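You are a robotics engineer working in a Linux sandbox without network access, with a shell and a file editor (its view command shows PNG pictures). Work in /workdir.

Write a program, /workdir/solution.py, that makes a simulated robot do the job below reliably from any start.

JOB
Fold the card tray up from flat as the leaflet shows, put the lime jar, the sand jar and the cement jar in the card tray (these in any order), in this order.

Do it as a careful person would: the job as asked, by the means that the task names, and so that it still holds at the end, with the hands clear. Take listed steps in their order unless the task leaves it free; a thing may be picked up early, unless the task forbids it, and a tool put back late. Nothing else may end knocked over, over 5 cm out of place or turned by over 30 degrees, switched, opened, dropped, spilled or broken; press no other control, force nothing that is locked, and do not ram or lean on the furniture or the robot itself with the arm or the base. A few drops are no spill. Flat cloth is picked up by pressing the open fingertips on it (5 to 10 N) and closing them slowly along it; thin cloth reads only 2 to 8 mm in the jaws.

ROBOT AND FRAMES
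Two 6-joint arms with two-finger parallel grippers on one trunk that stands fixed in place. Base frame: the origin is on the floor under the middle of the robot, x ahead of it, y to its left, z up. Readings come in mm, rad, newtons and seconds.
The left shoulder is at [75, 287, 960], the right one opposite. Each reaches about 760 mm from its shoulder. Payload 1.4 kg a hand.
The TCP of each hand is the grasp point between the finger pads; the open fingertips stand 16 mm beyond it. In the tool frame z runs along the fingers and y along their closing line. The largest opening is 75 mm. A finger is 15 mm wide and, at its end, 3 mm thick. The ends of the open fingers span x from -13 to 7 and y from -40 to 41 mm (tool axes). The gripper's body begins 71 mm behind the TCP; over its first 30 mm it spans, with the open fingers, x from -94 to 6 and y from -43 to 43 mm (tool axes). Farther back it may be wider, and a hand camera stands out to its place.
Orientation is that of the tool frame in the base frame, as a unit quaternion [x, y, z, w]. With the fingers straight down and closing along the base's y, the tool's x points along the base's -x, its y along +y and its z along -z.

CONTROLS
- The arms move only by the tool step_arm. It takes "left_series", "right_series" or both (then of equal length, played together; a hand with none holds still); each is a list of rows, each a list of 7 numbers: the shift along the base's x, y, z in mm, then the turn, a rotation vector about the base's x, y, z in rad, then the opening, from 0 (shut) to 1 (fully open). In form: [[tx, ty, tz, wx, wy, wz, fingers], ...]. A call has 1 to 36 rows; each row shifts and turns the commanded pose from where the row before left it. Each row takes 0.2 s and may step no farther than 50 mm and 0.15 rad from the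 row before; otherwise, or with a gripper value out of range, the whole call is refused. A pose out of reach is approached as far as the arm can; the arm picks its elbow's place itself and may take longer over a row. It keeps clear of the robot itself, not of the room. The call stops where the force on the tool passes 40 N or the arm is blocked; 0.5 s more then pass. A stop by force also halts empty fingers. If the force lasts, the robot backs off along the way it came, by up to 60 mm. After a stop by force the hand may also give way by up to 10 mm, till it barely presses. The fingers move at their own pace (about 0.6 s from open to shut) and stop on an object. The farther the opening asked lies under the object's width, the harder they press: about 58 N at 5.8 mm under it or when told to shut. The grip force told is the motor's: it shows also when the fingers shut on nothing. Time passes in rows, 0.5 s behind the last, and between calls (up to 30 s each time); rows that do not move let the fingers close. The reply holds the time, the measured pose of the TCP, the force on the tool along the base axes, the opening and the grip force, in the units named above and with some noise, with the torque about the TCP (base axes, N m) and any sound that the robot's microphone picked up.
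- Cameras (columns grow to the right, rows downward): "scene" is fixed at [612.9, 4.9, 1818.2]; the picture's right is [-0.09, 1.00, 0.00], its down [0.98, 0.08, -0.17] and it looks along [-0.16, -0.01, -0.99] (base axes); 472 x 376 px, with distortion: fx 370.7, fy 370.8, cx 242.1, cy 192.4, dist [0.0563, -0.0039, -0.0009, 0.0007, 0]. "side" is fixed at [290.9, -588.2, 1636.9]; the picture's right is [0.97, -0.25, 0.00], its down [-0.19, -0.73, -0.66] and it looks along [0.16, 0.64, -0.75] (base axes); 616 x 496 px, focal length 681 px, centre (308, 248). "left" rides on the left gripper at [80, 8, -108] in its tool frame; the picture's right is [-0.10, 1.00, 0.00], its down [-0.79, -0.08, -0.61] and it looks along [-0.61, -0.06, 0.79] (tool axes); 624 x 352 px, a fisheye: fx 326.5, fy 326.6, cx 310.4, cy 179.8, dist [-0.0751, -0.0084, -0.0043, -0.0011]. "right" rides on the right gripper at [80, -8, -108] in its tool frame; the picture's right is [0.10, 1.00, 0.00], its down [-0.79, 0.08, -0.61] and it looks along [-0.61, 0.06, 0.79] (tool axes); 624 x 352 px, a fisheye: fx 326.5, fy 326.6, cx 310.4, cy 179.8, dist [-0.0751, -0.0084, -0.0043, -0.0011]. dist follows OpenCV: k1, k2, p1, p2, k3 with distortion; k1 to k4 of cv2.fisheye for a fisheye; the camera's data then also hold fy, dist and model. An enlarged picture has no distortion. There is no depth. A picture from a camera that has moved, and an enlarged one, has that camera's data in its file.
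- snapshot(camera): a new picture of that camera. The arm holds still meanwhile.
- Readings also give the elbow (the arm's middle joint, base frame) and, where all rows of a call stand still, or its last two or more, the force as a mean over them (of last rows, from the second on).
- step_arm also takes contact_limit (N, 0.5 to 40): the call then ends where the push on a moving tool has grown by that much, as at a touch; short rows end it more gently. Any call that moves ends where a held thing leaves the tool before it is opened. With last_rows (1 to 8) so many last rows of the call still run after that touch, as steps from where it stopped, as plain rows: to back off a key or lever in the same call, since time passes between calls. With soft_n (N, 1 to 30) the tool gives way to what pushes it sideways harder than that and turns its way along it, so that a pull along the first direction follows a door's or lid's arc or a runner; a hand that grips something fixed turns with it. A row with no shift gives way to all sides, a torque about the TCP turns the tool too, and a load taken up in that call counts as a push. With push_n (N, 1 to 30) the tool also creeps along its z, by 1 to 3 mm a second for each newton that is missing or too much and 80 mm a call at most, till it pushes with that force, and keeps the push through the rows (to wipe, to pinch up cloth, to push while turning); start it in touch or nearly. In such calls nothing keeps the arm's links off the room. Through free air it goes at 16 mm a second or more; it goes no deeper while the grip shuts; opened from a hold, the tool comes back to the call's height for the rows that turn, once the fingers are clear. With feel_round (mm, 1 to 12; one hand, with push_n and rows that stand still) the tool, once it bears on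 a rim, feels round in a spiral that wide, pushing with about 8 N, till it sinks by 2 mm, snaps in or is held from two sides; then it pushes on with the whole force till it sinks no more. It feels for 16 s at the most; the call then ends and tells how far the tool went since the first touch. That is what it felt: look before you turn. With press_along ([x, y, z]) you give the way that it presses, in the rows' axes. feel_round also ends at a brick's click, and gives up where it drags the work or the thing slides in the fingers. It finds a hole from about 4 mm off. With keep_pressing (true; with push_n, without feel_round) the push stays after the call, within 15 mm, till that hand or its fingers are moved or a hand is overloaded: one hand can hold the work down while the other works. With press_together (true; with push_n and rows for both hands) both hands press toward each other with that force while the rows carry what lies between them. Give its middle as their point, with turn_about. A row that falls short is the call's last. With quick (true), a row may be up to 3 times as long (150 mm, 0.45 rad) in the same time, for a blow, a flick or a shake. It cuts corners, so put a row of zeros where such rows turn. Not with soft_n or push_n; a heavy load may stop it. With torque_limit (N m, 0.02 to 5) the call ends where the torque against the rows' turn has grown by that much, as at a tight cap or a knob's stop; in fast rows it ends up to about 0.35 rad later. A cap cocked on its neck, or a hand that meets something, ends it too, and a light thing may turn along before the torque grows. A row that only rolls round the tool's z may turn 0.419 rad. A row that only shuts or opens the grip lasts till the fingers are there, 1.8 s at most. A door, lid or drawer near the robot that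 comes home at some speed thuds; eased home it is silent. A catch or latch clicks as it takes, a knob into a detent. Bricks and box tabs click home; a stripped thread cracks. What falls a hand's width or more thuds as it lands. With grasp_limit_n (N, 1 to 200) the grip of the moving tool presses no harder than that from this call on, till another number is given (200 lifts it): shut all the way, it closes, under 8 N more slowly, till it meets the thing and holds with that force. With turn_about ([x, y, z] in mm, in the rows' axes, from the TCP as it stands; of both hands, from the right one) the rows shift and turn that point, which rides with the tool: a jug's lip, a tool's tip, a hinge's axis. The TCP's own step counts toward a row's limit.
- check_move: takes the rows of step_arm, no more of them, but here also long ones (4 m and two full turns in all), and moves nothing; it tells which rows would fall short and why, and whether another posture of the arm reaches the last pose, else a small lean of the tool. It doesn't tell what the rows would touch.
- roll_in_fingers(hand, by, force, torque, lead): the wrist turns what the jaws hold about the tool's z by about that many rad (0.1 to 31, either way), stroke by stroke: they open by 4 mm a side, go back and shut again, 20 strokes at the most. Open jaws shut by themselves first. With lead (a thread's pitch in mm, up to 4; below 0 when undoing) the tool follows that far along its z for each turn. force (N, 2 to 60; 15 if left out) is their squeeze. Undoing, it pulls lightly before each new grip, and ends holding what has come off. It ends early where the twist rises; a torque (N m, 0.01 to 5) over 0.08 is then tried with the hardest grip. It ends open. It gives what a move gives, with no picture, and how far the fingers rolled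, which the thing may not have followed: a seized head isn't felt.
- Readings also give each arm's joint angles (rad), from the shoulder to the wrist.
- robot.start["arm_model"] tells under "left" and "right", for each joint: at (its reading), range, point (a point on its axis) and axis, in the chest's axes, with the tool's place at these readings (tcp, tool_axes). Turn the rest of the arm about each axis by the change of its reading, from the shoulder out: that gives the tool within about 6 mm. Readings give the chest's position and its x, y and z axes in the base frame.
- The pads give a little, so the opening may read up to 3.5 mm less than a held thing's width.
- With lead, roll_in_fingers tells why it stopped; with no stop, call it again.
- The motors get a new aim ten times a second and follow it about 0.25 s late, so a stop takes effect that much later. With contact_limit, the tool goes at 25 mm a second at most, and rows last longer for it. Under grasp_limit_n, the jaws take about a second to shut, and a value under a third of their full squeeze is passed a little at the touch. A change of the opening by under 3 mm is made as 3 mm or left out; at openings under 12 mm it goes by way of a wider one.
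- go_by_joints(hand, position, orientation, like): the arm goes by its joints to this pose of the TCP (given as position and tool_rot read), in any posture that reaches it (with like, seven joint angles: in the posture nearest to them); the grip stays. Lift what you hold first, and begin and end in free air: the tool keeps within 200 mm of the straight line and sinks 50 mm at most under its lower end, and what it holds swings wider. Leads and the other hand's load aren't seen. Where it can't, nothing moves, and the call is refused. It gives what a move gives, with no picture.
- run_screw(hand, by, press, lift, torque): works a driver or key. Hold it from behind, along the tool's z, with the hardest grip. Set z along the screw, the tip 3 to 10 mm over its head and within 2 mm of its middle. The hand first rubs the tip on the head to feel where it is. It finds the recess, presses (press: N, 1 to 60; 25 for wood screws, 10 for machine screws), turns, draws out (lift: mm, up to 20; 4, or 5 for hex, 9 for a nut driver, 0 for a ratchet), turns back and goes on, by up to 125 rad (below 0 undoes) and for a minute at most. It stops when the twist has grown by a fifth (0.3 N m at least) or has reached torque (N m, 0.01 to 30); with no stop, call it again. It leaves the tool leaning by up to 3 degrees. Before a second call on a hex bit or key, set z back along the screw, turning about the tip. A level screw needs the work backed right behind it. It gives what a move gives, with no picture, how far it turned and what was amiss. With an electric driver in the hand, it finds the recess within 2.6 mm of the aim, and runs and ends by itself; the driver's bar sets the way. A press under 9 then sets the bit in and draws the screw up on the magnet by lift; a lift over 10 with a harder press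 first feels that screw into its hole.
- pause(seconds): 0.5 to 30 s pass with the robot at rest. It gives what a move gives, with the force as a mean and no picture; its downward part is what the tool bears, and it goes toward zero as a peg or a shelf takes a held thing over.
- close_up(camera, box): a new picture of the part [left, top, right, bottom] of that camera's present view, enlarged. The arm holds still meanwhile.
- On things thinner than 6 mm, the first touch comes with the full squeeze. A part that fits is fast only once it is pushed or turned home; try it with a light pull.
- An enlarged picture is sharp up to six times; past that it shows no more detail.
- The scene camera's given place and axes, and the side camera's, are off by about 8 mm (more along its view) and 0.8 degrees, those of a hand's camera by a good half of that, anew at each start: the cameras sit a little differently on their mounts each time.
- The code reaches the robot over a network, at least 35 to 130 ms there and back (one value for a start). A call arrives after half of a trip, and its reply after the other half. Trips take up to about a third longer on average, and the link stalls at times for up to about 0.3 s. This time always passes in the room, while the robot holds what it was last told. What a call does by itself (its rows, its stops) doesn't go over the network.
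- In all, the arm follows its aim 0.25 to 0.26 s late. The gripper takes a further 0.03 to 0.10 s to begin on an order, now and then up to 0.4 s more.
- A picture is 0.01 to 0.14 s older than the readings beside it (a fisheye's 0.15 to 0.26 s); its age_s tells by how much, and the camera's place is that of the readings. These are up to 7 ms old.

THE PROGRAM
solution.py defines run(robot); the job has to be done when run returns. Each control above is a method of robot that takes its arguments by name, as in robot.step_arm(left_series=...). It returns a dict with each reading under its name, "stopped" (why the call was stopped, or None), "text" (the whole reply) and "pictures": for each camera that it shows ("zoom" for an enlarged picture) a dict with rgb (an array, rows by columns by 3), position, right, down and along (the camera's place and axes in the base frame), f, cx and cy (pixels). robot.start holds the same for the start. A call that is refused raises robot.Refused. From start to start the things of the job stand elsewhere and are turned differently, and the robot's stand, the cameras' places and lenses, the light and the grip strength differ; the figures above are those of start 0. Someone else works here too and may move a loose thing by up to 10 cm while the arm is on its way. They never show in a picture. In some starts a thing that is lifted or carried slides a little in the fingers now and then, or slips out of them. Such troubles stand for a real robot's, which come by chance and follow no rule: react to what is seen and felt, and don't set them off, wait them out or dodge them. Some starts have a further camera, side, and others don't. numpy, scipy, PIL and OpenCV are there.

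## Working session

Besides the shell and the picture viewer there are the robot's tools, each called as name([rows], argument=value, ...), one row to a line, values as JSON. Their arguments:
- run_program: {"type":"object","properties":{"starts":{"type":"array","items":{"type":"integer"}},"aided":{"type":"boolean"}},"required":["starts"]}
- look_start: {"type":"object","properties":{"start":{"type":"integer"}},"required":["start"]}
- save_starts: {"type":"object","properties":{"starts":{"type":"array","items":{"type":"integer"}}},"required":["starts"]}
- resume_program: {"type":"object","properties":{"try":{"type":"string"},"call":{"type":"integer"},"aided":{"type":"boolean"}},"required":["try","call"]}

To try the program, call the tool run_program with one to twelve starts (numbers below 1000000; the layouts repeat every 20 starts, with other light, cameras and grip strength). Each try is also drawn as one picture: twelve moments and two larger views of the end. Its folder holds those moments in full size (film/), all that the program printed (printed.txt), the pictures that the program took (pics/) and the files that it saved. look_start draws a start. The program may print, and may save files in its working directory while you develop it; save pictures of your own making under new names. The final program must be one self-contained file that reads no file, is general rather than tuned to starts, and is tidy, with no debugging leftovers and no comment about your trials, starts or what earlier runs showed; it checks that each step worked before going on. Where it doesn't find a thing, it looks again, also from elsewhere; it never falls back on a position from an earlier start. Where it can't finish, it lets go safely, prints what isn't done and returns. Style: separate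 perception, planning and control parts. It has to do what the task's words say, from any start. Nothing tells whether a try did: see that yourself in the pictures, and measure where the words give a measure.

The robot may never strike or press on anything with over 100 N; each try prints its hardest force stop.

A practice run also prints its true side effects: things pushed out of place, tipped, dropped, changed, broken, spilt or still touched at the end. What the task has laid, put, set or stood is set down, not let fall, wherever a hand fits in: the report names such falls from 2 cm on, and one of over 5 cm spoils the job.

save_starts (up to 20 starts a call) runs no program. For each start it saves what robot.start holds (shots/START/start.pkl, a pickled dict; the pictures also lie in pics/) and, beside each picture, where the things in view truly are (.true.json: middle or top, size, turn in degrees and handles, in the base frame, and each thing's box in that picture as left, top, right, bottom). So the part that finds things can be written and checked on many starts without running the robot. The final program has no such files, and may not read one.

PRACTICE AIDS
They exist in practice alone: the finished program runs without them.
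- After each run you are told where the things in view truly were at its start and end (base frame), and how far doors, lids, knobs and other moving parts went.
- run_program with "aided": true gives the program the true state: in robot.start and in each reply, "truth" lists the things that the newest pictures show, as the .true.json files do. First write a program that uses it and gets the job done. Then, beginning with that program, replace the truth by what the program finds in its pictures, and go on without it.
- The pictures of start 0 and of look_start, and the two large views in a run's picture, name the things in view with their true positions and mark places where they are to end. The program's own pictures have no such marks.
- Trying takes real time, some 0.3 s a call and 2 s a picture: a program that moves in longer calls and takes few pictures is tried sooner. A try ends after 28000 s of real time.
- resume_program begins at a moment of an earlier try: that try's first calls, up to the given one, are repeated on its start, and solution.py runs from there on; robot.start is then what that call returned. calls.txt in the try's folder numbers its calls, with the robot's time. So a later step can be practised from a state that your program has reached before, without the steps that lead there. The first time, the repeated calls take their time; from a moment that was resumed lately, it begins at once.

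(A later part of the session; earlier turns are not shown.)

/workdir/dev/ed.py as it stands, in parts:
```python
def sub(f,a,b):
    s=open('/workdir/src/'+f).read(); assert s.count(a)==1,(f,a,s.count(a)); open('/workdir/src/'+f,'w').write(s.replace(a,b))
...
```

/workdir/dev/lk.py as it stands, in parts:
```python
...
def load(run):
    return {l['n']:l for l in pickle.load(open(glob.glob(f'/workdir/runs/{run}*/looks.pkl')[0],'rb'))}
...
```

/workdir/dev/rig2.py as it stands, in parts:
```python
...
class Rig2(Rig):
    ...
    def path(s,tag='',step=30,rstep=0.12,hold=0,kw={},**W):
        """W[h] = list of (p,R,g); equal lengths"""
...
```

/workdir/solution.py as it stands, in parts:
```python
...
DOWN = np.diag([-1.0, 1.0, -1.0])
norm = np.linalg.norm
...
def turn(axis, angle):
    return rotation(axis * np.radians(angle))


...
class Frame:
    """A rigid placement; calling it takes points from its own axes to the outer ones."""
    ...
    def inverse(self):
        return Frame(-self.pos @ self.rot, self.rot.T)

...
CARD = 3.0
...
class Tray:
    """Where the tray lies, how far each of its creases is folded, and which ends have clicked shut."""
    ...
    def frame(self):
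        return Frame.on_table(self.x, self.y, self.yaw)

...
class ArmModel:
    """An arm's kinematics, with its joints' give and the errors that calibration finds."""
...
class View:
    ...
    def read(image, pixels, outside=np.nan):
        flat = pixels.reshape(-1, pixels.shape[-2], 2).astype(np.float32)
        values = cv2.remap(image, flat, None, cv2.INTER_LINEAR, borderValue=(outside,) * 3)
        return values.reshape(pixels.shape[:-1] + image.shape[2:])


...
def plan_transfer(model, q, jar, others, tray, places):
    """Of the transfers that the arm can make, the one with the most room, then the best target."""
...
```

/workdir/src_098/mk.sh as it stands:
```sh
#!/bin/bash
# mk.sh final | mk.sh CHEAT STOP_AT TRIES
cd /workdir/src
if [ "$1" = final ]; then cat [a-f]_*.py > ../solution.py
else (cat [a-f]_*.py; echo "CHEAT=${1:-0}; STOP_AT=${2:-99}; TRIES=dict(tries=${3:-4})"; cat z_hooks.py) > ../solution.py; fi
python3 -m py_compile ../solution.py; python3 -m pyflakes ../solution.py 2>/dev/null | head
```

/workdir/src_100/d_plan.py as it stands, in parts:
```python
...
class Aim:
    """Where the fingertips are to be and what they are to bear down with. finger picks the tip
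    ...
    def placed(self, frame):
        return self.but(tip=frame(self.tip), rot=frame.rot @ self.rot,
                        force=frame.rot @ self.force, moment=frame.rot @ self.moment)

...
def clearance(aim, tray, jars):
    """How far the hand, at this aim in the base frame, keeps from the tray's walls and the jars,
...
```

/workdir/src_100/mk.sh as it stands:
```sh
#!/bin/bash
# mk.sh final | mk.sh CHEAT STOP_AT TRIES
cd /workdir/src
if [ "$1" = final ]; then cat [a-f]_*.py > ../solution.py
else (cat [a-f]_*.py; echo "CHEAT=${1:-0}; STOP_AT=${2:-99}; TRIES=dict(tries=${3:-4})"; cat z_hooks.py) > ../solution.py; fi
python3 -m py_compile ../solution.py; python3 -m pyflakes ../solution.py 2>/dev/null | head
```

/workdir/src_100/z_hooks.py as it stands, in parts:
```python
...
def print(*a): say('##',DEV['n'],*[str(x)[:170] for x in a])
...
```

```bash
cd /workdir; n=$(grep -n "^def next_jar" src/d_plan.py | cut -d: -f1); sed -n "$(grep -n '^class Bench' src/d_plan.py | cut -d: -f1),\$p" src/d_plan.py; ls runs/101_start402/pics | grep png | tail -42 | tr '\n' ' '
```

```text
class Bench:
    """What bounds the tray's place on the table."""
    nearest_x: float
    clutter: np.ndarray
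    jar_places: list

    def spot(self, x, y, jar_gap, overhang=0.0):
        """The free place nearest to (x, y), with the tray's middle jar_gap left of the jars."""
        x = max(x, self.nearest_x - overhang)
        y = max([y] + [foot[1] + jar_gap for foot in self.jar_places if abs(foot[0] - x) < 160])
        in_line = np.sort(self.clutter[np.abs(self.clutter[:, 1] - y) < FLAP_END, 0])
        if len(in_line) > 30:
            x = min(x, in_line[30] - WALL_HINGE - 22)
        return x, y


def look_aim(sv, u=0.0):
    """A hand over its own end of the tray, with the whole tray before its camera."""
    return Aim(np.array([u, sv * 190, 135.0]), across(sv, 10), FULLY_OPEN)


WATCH_AIM = Aim(np.array([-20, 310, 160.0]), across(1, 22), FULLY_OPEN)


class Pry:
    """Lifting a long wall off the table: one fingertip pins its crease, the other one closes
    on its edge, and the hand tilts inward about the first."""
    OPEN, LANDING, CREASE = 70.0, 59.0, 67.0

    def __init__(self, su, angle=0.0, dip=4.0):
        """dip is the outward tilt that brings the outer fingertip down on the table."""
        self.su, self.angle, self.dip = su, angle, dip
        self.press = np.interp(angle, (5, 30), (19, 14)) - 2 * (su < 0)
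        self.span = WALL_HEIGHT * cosd(angle) + CARD / 2 * sind(angle) - 3

    def aim(self, u, tilt=None, width=OPEN, press=0.0, drag=0.0, height=0.0):
        rot = turn(V, self.su * (self.dip if tilt is None else -tilt)) @ across(1, 0)
        return Aim(np.array([self.su * u, 0, CARD + height]), rot, width,
                   np.array([-self.su * drag, 0, -press]), finger=-int(np.sign(rot[0, 1] * self.su)))

    def hover(self, height):
        return self.aim(self.LANDING, height=height)

    def overview(self):
        return self.aim(self.LANDING, 8, height=110)

    def extremes(self):
        over_wall = wall_grip(self.su, 110).shifted(self.su * 12 * U)
        return [self.overview(), self.hover(45), self.clamp()[-1], over_wall]

    def land(self):
        return [self.hover(4)] + [self.aim(self.LANDING, press=press) for press in (2, self.press)]

    def clamp(self):
        width = self.span - (2.5 if self.angle < 5 else 5)
        return [self.aim(self.LANDING + creep, width=w, press=self.press)
                for w, creep in zip(np.linspace(self.OPEN, width, 6)[1:], (0, 1, 3, 5, 8))]

    def lift(self):
        """A flat wall would slip out of jaws that follow it, so they only squeeze a raised one."""
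        top, grip = (30, None) if self.angle < 5 else (38, 0.0)
        return [self.aim(self.CREASE, tilt, self.clamp()[-1].width,
                         np.interp(tilt, (20, 30, 40), (22, 15, 11)),
                         np.interp(tilt, (20, 40), (2, 0))).but(grip=grip)
                for tilt in np.r_[-self.dip, 2:top:5, top]]

    def let_go(self):
        return [self.lift()[-1].but(width=self.OPEN, force=-5 * Z, grip=None),
                self.aim(self.CREASE, -3, press=3)]

    def gather(self, start, press):
        """From about 30 degrees on, shutting the jaws is enough to stand the wall up."""
        widths = np.linspace(max(start - 4, 18), 18, 1 + int(abs(start - 20) / 4))
        return [self.aim(self.LANDING + 3, width=width, press=force)
                for width, force in zip(widths, np.interp(widths, (50, 62), (press, self.press)))]


def wall_grip(su, height, tilt=0.0, press=0.0, moment=0.0, v=0.0, rot=across(1, 0)):
    """Shut jaws on a long wall at this height up it, folding it inward by tilt from upright.
    They press down enough that the moment doesn't tip the tray."""
    fold = turn(V, -su * tilt)
    tip = np.array([su * WALL_HINGE, v, CARD / 2]) + fold @ (height * Z)
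    return Aim(tip, fold @ rot, 0.0, -(press + moment / (2e-3 * WALL_HINGE)) * Z, -su * moment * V)


def overfold_aims(su, height, top):
    """Card keeps only about two thirds of a fold, so a wall is folded far past upright."""
    return [wall_grip(su, height, tilt, 3, moment)
            for tilt, moment in ((0, 0.3), (top / 2, 0.65), (top - 18, 0.9), (top, 0.9))]


def hold_aim(sv, tilt=0.0, press=14.0):
    """The hand that holds the front wall, at its far part, while end sv is made up."""
    return wall_grip(-1, 7.5, tilt, press, v=-sv * 80, rot=across(-sv, 15))


def ear_aims(su, sv, wall_angle, top):
    """Shut fingers sweep an ear round its crease, and back out: (above, sweep, retreat)."""
    def aim(angle, height=32.0, push=1.0):
        radius = np.interp(angle, (50, 90), (48, 42))
        flank = np.interp(angle, (70, 110), (9.5, -9.5))
        u = WALL_HINGE + 45 * cosd(wall_angle) - radius * sind(angle) + flank
        v = EAR_HINGE + radius * cosd(angle) + 14
        return Aim(np.array([su * u, sv * v, height]), across(sv, 30, 3), 0.0,
                   -push * np.array([su * cosd(angle), sv * sind(angle), 0]))

    return ([aim(-35, 110, 0), aim(-35, 70, 0)],
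            [aim(-35, push=0)] + [aim(angle) for angle in np.linspace(-15, top, 12)],
            [aim(131, push=0), aim(106, push=0), aim(81, 37, 0), aim(81, 90, 0)])


def along(sv, finger, v, z, tilt, width, inward=0.0, up=0.0, u=-4.0):
    """Jaws that close along the tray at end sv; finger is 1 for the outer tip, -1 for the inner."""
    rot = turn(U, -sv * tilt) @ turn(V, -18) @ DOWN
    return Aim(np.array([u, sv * v, z]), rot, width, np.array([0, -sv * inward, up]), finger=finger * sv)


UNDER_OUTER_WALL = ((225, 110, 45, 75), (225, 30, 45, 75), (190, 10, 48, 75), (150, 12, 48, 75, 0.5),
                    (128, 24, 45, 75, 1.5), (116, 34, 36, 72, 2.5))


def raise_aims(sv, tray):
    """The outer finger goes under the lifted end flap, swings it up and, on a wide arc, creases the
    wall top: (above, under, swing, arc, retreat). A flap that is bent there already is too limp to
    be swung by its far edge, so then the finger goes in as far as the outer wall."""
    if tray.fold('top', sv) > 15:
        start = [along(sv, 1, *row) for row in (*UNDER_OUTER_WALL, (135, 66, 28, 75, 1.5))]
        above, under, swing = start[:2], start[2:4], start[4:]
    else:
        start = [along(sv, 1, v, z, tilt, FULLY_OPEN, u=-25) for v, z, tilt in
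                 ((244, 100, 22), (244, 28, 22), (242, 11, 22), (215, 11, 28), (215, 14, 28))]
        above, under = start[:2], start[2:]
        swing = [along(sv, 1, *row) for row in ((208, 37, 27, 75, 1.0, 0.8, -25),
                 (191, 63, 25, 75, 1.2, 0.7, -20), (167, 82, 25, 75, 1.4, 0.5, -15))]
    arc = ((140, 90, 25, 75, 1.6, 0, -10), (115, 90, 25, 75, 1.8, 0, -8),
           (95, 87, 25, 60, 2.2, -1, -8), (78, 80, 25, 50, 2, -3, -8))
    retreat = ((100, 95, 25, 60), (135, 100, 25, 75), (180, 105, 25, 75), (190, 150, 25, 75))
    return (above, under, swing, [along(sv, 1, *row) for row in arc],
            [along(sv, 1, *row, u=-8) for row in retreat])


def upright_aims(sv):
    """Shut fingers push the back wall upright from behind: (above, push, retreat)."""
    def aim(u, z, push=0.0):
        return Aim(np.array([u, sv * 92, z]), across(sv, 35, 8), 0.0, -push * U)

    return ([aim(80, 130), aim(100, 78)], [aim(100, 42), aim(75, 42, 1.2)],
            [aim(92, 42), aim(92, 78), aim(80, 130)])


def roll_aims(sv, tray):
    """The inner finger rolls the flap over the ears and down the inside: (above, roll). A flap
    that is curled already would sink under it, so then the outer finger stands it up first."""
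    down = [along(sv, -1, *row) for row in ((71, 62, 12, 52, 1, -5), (72, 44, 4, 44, 0, -4),
            (76, 28, 0, 37, -1, -3), (85, 18, 0, 28, -1, -2), (95, 15, 0, 17, 0, -1))]
    if tray.fold('inner', sv) > 35:
        aims = [along(sv, 1, *row) for row in UNDER_OUTER_WALL]
        return aims[:2], aims[2:] + down
    inner = tray.frame.inverse() @ tray.panel_frames()[list(PANELS).index(('inner', sv))]
    _, v, z = inner((0, sv * FLAP_END, 0))
    behind = max(abs(v), 160) + 18
    over = ((behind + 5, 140, 25, 56), (behind, np.clip(z - 8, 72, 92), 25, 56), (150, 90, 25, 56, 1, 0),
            (125, 92, 25, 56, 1.5, 0), (97, 90, 25, 56, 2.2, -1.2), (76, 82, 22, 56, 2.2, -3.5))
    aims = [along(sv, -1, *row) for row in over]
    return aims[:2], aims[2:] + down


def seat_aims(sv, gap):
    """Jaws that only just pinch the doubled end wall slide down it, and draw its tabs into their slots."""
    pinch, down = along(sv, 0, END_WALL, 20, 0, 16.0).but(grip=gap), -11 * Z
    return [pinch] * 4 + [pinch.shifted(down).but(force=-18 * Z)] * 4 + [pinch.shifted(down + 3 * Z)]


SLOTS = [(-6, 50), (16, 0), (-6, -50), *product((-22, 26, 2), range(70, -71, -10))]
FINGER = np.array([(x, 2.3 - z / 20, z) for z in range(16, -72, -4)
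                   for x in np.arange(7, z * 0.93 - 29, -4)])
HAND_BODY = np.array([*product(range(-94, 7, 10), range(-45, 46, 10), (-71, -86, -101)),
                      *product(range(22, 103, 10), range(-30, 31, 10), (-90, -108, -126))])


def clearance(aim, tray, jars):
    """How far the hand, at this aim in the base frame, keeps from the tray's walls and the jars,
    and its body from the table."""
    fingers = [(FINGER + aim.width / 2 * V) * (1, side, 1) for side in (1, -1)]
    points = aim.tool(np.concatenate([HAND_BODY, *fingers]))
    u, v, z = tray.frame.inverse()(points).T
    off_wall = np.abs(np.maximum(np.abs(u) - WALL_HINGE, np.abs(v) - END_WALL)) - 4
    gaps = [z[:len(HAND_BODY)].min() - 14, np.maximum(off_wall, z - WALL_HEIGHT - 4).min()]
    for jar in jars:
        x, y, z = jar.inverse()(points).T
        gaps.append(np.maximum(np.hypot(x, y) - JAR_RADIUS, np.maximum(z - JAR_HEIGHT, -z)).min() - 2)
    return min(gaps)


def in_tray(jar, tray):
    return (np.abs(tray.frame.inverse()(middle(jar))[:2]) < (WALL_HINGE, END_WALL)).all()


def next_jar(jars, tray, set_down, mishaps):
    """The name of the jar to take next, or None. A jar that lies in the tray has to make room, and
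    one that came to stand there without being set down is set down afresh. A jar that has given
    trouble twice lets the others go first."""
    def urgency(name):
        jar = jars[name]
        distance = norm(jar.pos - tray.frame.pos)
        return mishaps.count(name) // 2, not in_tray(jar, tray), not stands(jar), distance

    done = {name for name in set_down if stands(jars[name]) and in_tray(jars[name], tray)}
    return min([name for name in jars if name not in done], key=urgency, default=None)


@dataclass
class Transfer:
    """How a jar is moved. The fingers come down at entry and shut at grasp, both in the jar's
    frame; the jar is carried lift mm high, and its frame ends at target."""
    entry: Aim
    grasp: Aim
    lift: float
    target: Frame


def jar_grasps(jar):
    """(roll, aim) in the jar's frame, the handiest first. A lying jar is best taken from over its
    lid, for then the hand can turn it upright."""
    if stands(jar):
        height = JAR_HEIGHT - LID_HEIGHT
        ways = list(product((15, 0, 28, 38), (45, 90, 0, 68, 22, -25, -50, -80)))
    else:
        height = 40
        ways = [way for tilt in (50, 57, 64, 71, 90, 105, 120) for way in ((-tilt, 180), (tilt, 0))]
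    for tilt, roll in ways:
        rot = turn(Z, roll) @ turn(V, -tilt) @ DOWN
        yield roll, Aim(height * Z + 12 * rot[:, 2], rot, 68.0)


def jar_targets(jar, others, tray, places, shoulder):
    """Free places for the jar's frame, the best first. A standing jar goes to a slot of the tray. A
    lying one is stood up at one of these places, near enough to upright that it rights itself, or
    else laid there with its lid toward the shoulder, from where it can be stood up."""
    if stands(jar):
        targets, others = [tray.frame @ Frame((*slot, CARD)) for slot in SLOTS], [jar, *others]
    else:
        targets = [Frame(place + JAR_RADIUS * sind(lean) * Z, turn(Z, yaw) @ turn(V, lean))
                   for place, lean, yaw in product([*places, middle(jar) - JAR_RADIUS * Z], (8, 18),
                                                   range(0, 360, 30))]
        for yaw, place in product((10, 35, -20, 60, -45, 85, -70), places):
            x, y, _ = shoulder - place
            rot = turn(Z, np.degrees(np.arctan2(y, x)) + yaw) @ turn(V, 90)
            targets.append(Frame(place + JAR_RADIUS * Z - JAR_HEIGHT / 2 * rot[:, 2], rot))
    return [target for target in targets
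            if all(norm((middle(target) - middle(other))[:2]) > 2 * JAR_RADIUS + 4 for other in others)]


def roomiest_entry(grasp, jar, others, tray):
    """The grasp, shifted as little as will do to one side, and the room that the hand has there."""
    entries = [grasp.shifted(aside * grasp.rot[:, 1]) for aside in (0, 6, -6, 12, -12, 17, -17)]
    rooms = np.minimum(6, [clearance(entry.placed(jar), tray, others) for entry in entries])
    best = np.argmax(rooms - np.arange(len(entries)) / 2)
    return entries[best], rooms[best] - best / 10


def plan_transfer(model, q, jar, others, tray, places):
    """Of the transfers that the arm can make, the one with the most room, then the best target."""
    lift = CARRYING if stands(jar) else CARRYING + 20
    outward, takes = (jar.pos - model.points[0]) * (1, 1, 0), []
    for spare, (roll, grasp) in product((20, 0), jar_grasps(jar)):
        entry, room = roomiest_entry(grasp, jar, others, tray)
        beyond = Frame(spare * outward / norm(outward)) @ jar
        way = [entry.backed(75).placed(beyond), entry.placed(beyond),
               grasp.placed(beyond).shifted(lift * Z)]
        holding = posture_for(model, way, BASE, q) if room > -2.5 else None
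        if holding is not None:
            takes.append((room, entry, grasp, roll, way[-1], holding))
    choices = sorted(product(jar_targets(jar, others, tray, places, model.points[0]), takes),
                     key=lambda pair: (pair[1][0] < 2, not stands(pair[0]), -pair[1][0]))
    for target, (_, entry, grasp, roll, lifted, holding) in choices:
        target = target @ Frame(rot=turn(Z, (90 - roll) * stands(jar)))
        put = grasp.but(width=64.0).placed(target)
        way = [*lifted.way_to(put.shifted(lift * Z), 100, 0.5), put]
        if clearance(put, tray, others) > 1 and posture_for(model, way, BASE, holding) is not None:
            return Transfer(entry, grasp, lift, target)
    raise Trouble('no grasp reaches this jar')


403_zoom.png 404_zoom.png 411_right.png 414_right.png 421_left.png 435_zoom.png 436_zoom.png 442_right.png 445_right.png 451_left.png 465_zoom.png 466_zoom.png 476_zoom.png 477_zoom.png 484_zoom.png 485_zoom.png 493_zoom.png 494_zoom.png 504_zoom.png 505_zoom.png 514_zoom.png 515_zoom.png 527_zoom.png 528_zoom.png 529_zoom.png 537_zoom.png 538_zoom.png 546_zoom.png 547_zoom.png 555_zoom.png 556_zoom.png 563_zoom.png 564_zoom.png 571_zoom.png 572_zoom.png 581_zoom.png 582_zoom.png 588_right.png 591_right.png 597_left.png 611_zoom.png 612_zoom.png 
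```

View /workdir/runs/101_start402/film.png

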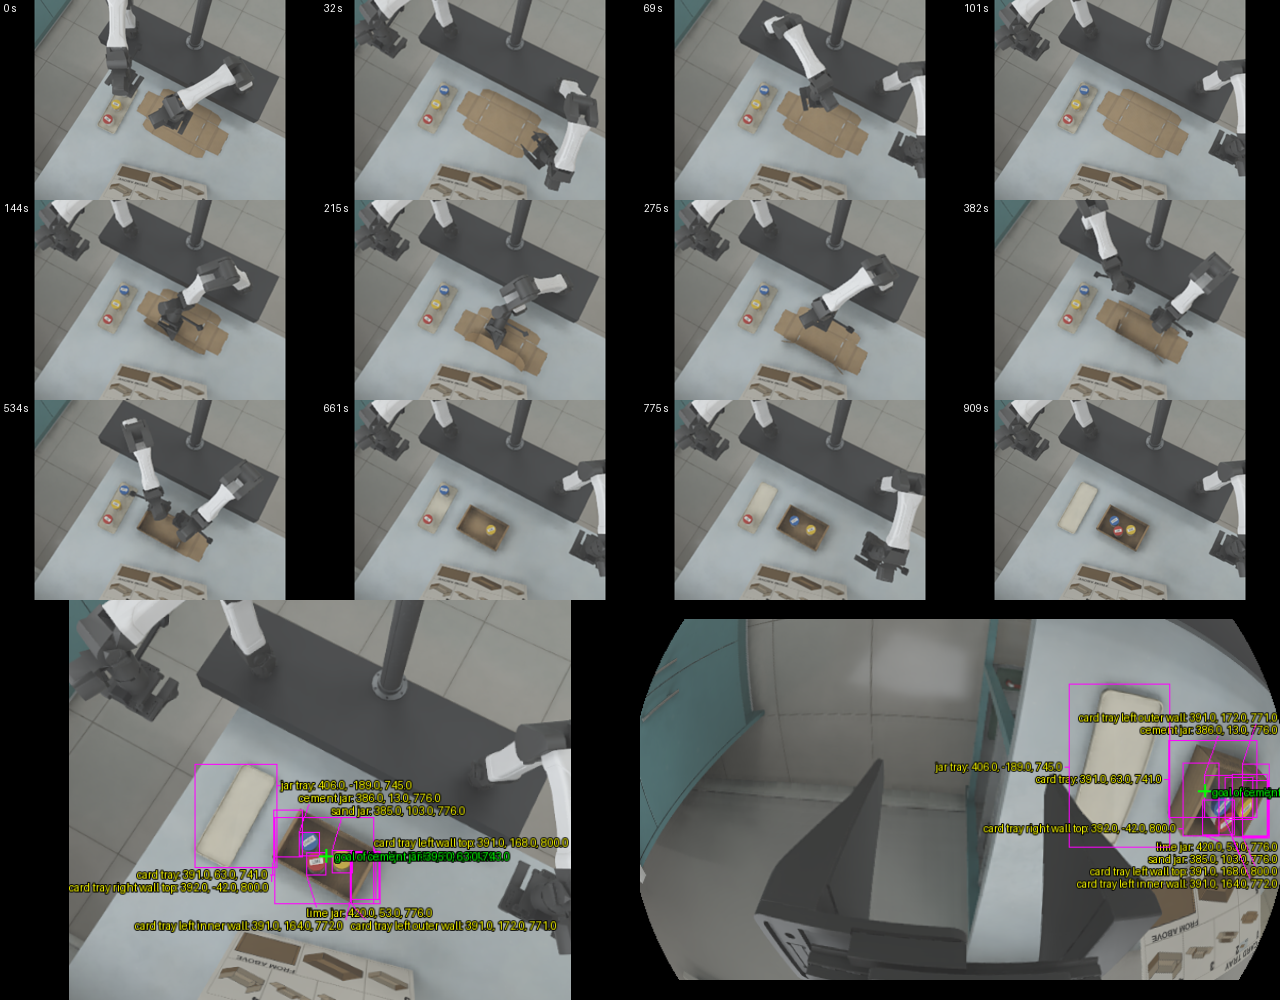

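```bash
cd /workdir; cat > dev/slots.py <<'E'
import pickle,sys,time,numpy as np
sys.path.insert(0,'/workdir'); import solution as S
from solution import *
st=pickle.load(open('shots/1002/start.pkl','rb'))
m=ArmModel(st,'right'); q=np.array(st['right_joint angles'])[m.JOINTS]
tray=Tray(391,63,0)
F=lambda u,v: tray.frame@Frame((u,v,CARD))
jar=Frame((488,-186,744))
print('clearance from walls alone; rows u, columns v')
for tilt in (15,0,28,38):
  for w in (64,56):
    rot=turn(Z,90)@turn(V,-tilt)@DOWN; g=Aim(54*Z+12*rot[:,2],rot,w)
    print(tilt,w,'u:',[round(clearance(g.placed(F(u,0)),tray,[])) for u in (-30,-26,-22,-16,0,16,22,26,30)],'v:',[round(clearance(g.placed(F(0,v)),tray,[])) for v in (-75,-70,-65,-60,-55,-50,50,55,60,65,70,75)])
E
python3 dev/slots.py; sed -n 1,84p src/d_plan.py
```

```text
clearance from walls alone; rows u, columns v
15 64 u: [-2, 2, 6, 12, 27, 12, 6, 2, -2] v: [15, 19, 23, 26, 27, 27, 22, 20, 15, 13, 9, 4]
15 56 u: [2, 6, 10, 15, 31, 15, 10, 6, 2] v: [15, 19, 23, 26, 30, 31, 22, 20, 15, 13, 9, 4]
0 64 u: [-2, 2, 6, 12, 27, 12, 6, 2, -2] v: [20, 24, 27, 27, 27, 27, 15, 12, 10, 7, 4, 3]
0 56 u: [2, 6, 10, 15, 31, 15, 10, 6, 2] v: [20, 24, 30, 31, 31, 31, 15, 12, 10, 7, 4, 3]
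28 64 u: [-2, 2, 6, 11, 27, 11, 6, 2, -2] v: [11, 14, 17, 20, 24, 27, 27, 25, 21, 16, 11, 6]
28 56 u: [2, 6, 9, 15, 30, 15, 9, 6, 2] v: [11, 14, 17, 20, 24, 27, 28, 25, 21, 16, 11, 6]
38 64 u: [-2, 2, 6, 11, 18, 11, 6, 2, -2] v: [9, 11, 14, 16, 19, 22, 13, 18, 20, 19, 14, 9]
38 56 u: [2, 6, 9, 15, 18, 15, 9, 6, 2] v: [9, 11, 14, 16, 19, 22, 13, 18, 20, 19, 14, 9]
# ======================================================================================
# Planning (aims are in the tray's frame unless said otherwise)
# ======================================================================================

NOTHING = np.zeros(3)
FULLY_OPEN = 75.0
HAND_AT = {1: 'left', -1: 'right'}
HAND_CORNERS = np.array([(-94, -65, -71), (-94, 65, -71), (6, -65, -71), (6, 65, -71),
                         (102, 0, -108), (-44, 0, -240)])
TRUNK_FRONT = 165.0
BASE = Frame()
CARRYING = 85.0


@dataclass(frozen=True)
class Aim:
    """Where the fingertips are to be and what they are to bear down with. finger picks the tip
    on the tool's +y or -y side, or 0 for their middle. grip, if given, is the opening to ask
    for while the jaws are expected to stand at width."""
    tip: np.ndarray
    rot: np.ndarray
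    width: float = 0.0
    force: np.ndarray = field(default_factory=NOTHING.copy)
    moment: np.ndarray = field(default_factory=NOTHING.copy)
    finger: int = 0
    grip: float = None

    @property
    def offset(self):
        return np.array([-1, self.finger * self.width / 2, 16])

    @property
    def tool(self):
        return Frame(self.tip - self.rot @ self.offset, self.rot)

    @property
    def holding(self):
        return self.but(grip=0.0)

    def but(self, **changes):
        return replace(self, **changes)

    def shifted(self, shift):
        return self.but(tip=self.tip + shift)

    def backed(self, distance):
        return self.shifted(-distance * self.rot[:, 2])

    def for_finger(self, finger):
        return self.shifted(self.rot[:, 1] * (finger - self.finger) * self.width / 2).but(finger=finger)

    def placed(self, frame):
        return self.but(tip=frame(self.tip), rot=frame.rot @ self.rot,
                        force=frame.rot @ self.force, moment=frame.rot @ self.moment)

    def way_to(self, goal, step, turn_step):
        """Evenly spaced aims from this one to goal."""
        here = self.for_finger(goal.finger)
        twist = rotation_vector(goal.rot @ here.rot.T)
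        count = int(np.ceil(max(1, norm(goal.tip - here.tip) / step, norm(twist) / turn_step,
                                norm(goal.force - here.force) / 2.5,
                                abs(goal.finger * (goal.width - here.width)) / 8) - 1e-6))
        return [goal.but(rot=rotation(twist * share) @ here.rot,
                         **{name: getattr(here, name) * (1 - share) + getattr(goal, name) * share
                            for name in ('tip', 'width', 'force', 'moment')})
                for share in np.arange(1, count + 1) / count]


def posture_for(model, aims, frame, q):
    """The joint angles at the last of these aims, or None if the arm can't take one of them."""
    for aim in aims:
        tool = aim.placed(frame).tool
        q, miss = model.solve(tool, q)
        room = np.minimum(q - model.low, model.high - q).min()
        if miss > 1 or room < 0.03 or tool(HAND_CORNERS)[:, 0].min() < TRUNK_FRONT:
            return None
    return q


def park_aim(sv):
    """Out of the scene camera's way, in the base frame."""
    return Aim(np.array([270, 470 if sv > 0 else -420, 985.0]), DOWN, FULLY_OPEN)
```

```bash
cd /workdir; cat > dev/slots2.py <<'E'
import pickle,sys,time,numpy as np
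sys.path.insert(0,'/workdir'); import solution as S
from solution import *
from multiprocessing import Pool
st=pickle.load(open('shots/1002/start.pkl','rb'))
m=ArmModel(st,'right'); q=np.array(st['right_joint angles'])[m.JOINTS]
L=[((391,63),[(406,-189),(324,-193),(488,-186)]),((393,123),[(375,-74),(456,-86),(537,-97)]),((407,57),[(606,-121),(626,-201),(646,-280)]),((388,59),[(412,-196),(330,-194),(248,-192)]),((392,102),[(360,-103),(442,-100),(278,-105)])]
G=list(product((-22, 26, 2), range(70, -71, -10)))
SETS={'old':[(-6,50),(16,0),(-6,-50),*G],'58':[(-6,58),(16,0),(-6,-58),*G]}
def trial(a):
    name,seed=a; S.SLOTS=SETS[name]; r=np.random.default_rng(seed); (x,y),js=L[seed%len(L)]; tray=Tray(x,y,0)
    jars=[Frame((*j,744)) for j in js]; used=[]; gap=99
    for k in range(3):
        others=jars[:k]+jars[k+1:]
        try: p=plan_transfer(m,q,jars[k],others,tray,[])
        except Trouble: return name,seed,None,used
        used.append(tuple(np.round(tray.frame.inverse()(p.target.pos)[:2]).astype(int).tolist()))
        jars[k]=Frame(p.target.pos+(r.uniform(-6,6),r.uniform(-14,14),0))
        gap=min([gap]+[norm(jars[k].pos-o.pos)-45 for o in jars[:k]])
    return name,seed,gap,used
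if __name__=='__main__':
    with Pool() as P:
        for name in SETS:
            R=P.map(trial,[(name,s) for s in range(100)])
            g=np.array([r[2] for r in R if r[2] is not None])
            print(name,'fail',[(r[1],r[3]) for r in R if r[2] is None],'touch',(g<0).sum(),'gap pct',np.round(np.percentile(g,(0,5,25,50))),'primary',sum(r[3]==SETS[name][:3] for r in R))
            print([r[3] for r in R if r[3]!=SETS[name][:3]][:12])
E
nproc; time OMP_NUM_THREADS=1 python3 dev/slots2.py
```

```text
2
old fail [(3, [(-6, 50), (-6, -50)]), (9, [(-6, 50), (-6, -50)]), (17, [(-6, 50), (-6, -50)]), (22, [(-6, 50), (-6, -50)]), (25, [(-6, 50), (-6, -50)]), (26, [(-6, 50), (-6, -50)]), (31, [(-6, 50), (-6, -50)]), (38, [(-6, 50), (-6, -50)]), (43, [(-6, 50), (-6, -50)]), (44, [(-6, 50), (-6, -50)]), (46, [(-6, 50), (-6, -50)]), (56, [(-6, 50), (-6, -50)]), (60, [(-6, 50), (-6, -50)]), (67, [(-6, 50), (-6, -50)]), (75, [(-6, 50), (-6, -50)]), (80, [(-6, 50), (-6, -50)]), (81, [(-6, 50), (-6, -50)]), (92, [(-6, 50), (-6, -50)])] touch 12 gap pct [-9. -5.  4.  7.] primary 49
[[(-6, 50), (-6, -50), (-22, -10)], [(-6, 50), (16, 0), (-22, -60)], [(-6, 50), (-6, -50)], [(-6, 50), (16, 0), (-22, -60)], [(-6, 50), (16, 0), (-22, -60)], [(-6, 50), (-6, -50)], [(-6, 50), (-6, -50), (-22, -10)], [(-6, 50), (16, 0), (-22, -60)], [(-6, 50), (16, 0), (-22, -60)], [(-6, 50), (16, 0), (-22, -60)], [(-6, 50), (16, 0), (-22, -50)], [(-6, 50), (-6, -50)]]
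58 fail [] touch 10 gap pct [-9. -4.  4. 11.] primary 95
[[(-6, 58), (16, 0), (-22, -60)], [(-6, 58), (-6, -58), (-22, 0)], [(-6, 58), (-6, -58), (26, 0)], [(-6, 58), (-6, -58), (-22, -10)], [(-6, 58), (-6, -58), (26, 0)]]
real	3m6.562s
user	6m2.664s
sys	0m0.079s
```

```bash
cd /workdir; python3 - <<'E'
exec(open('dev/ed.py').read())
sub('d_plan.py','SLOTS = [(-6, 50), (16, 0), (-6, -50),','SLOTS = [(-6, 58), (16, 0), (-6, -58),')
E
bash src/mk.sh final; diff solution.py dev/solution_100.py
```

```text
980c980
< SLOTS = [(-6, 58), (16, 0), (-6, -58), *product((-22, 26, 2), range(70, -71, -10))]
---
> SLOTS = [(-6, 50), (16, 0), (-6, -50), *product((-22, 26, 2), range(70, -71, -10))]
```

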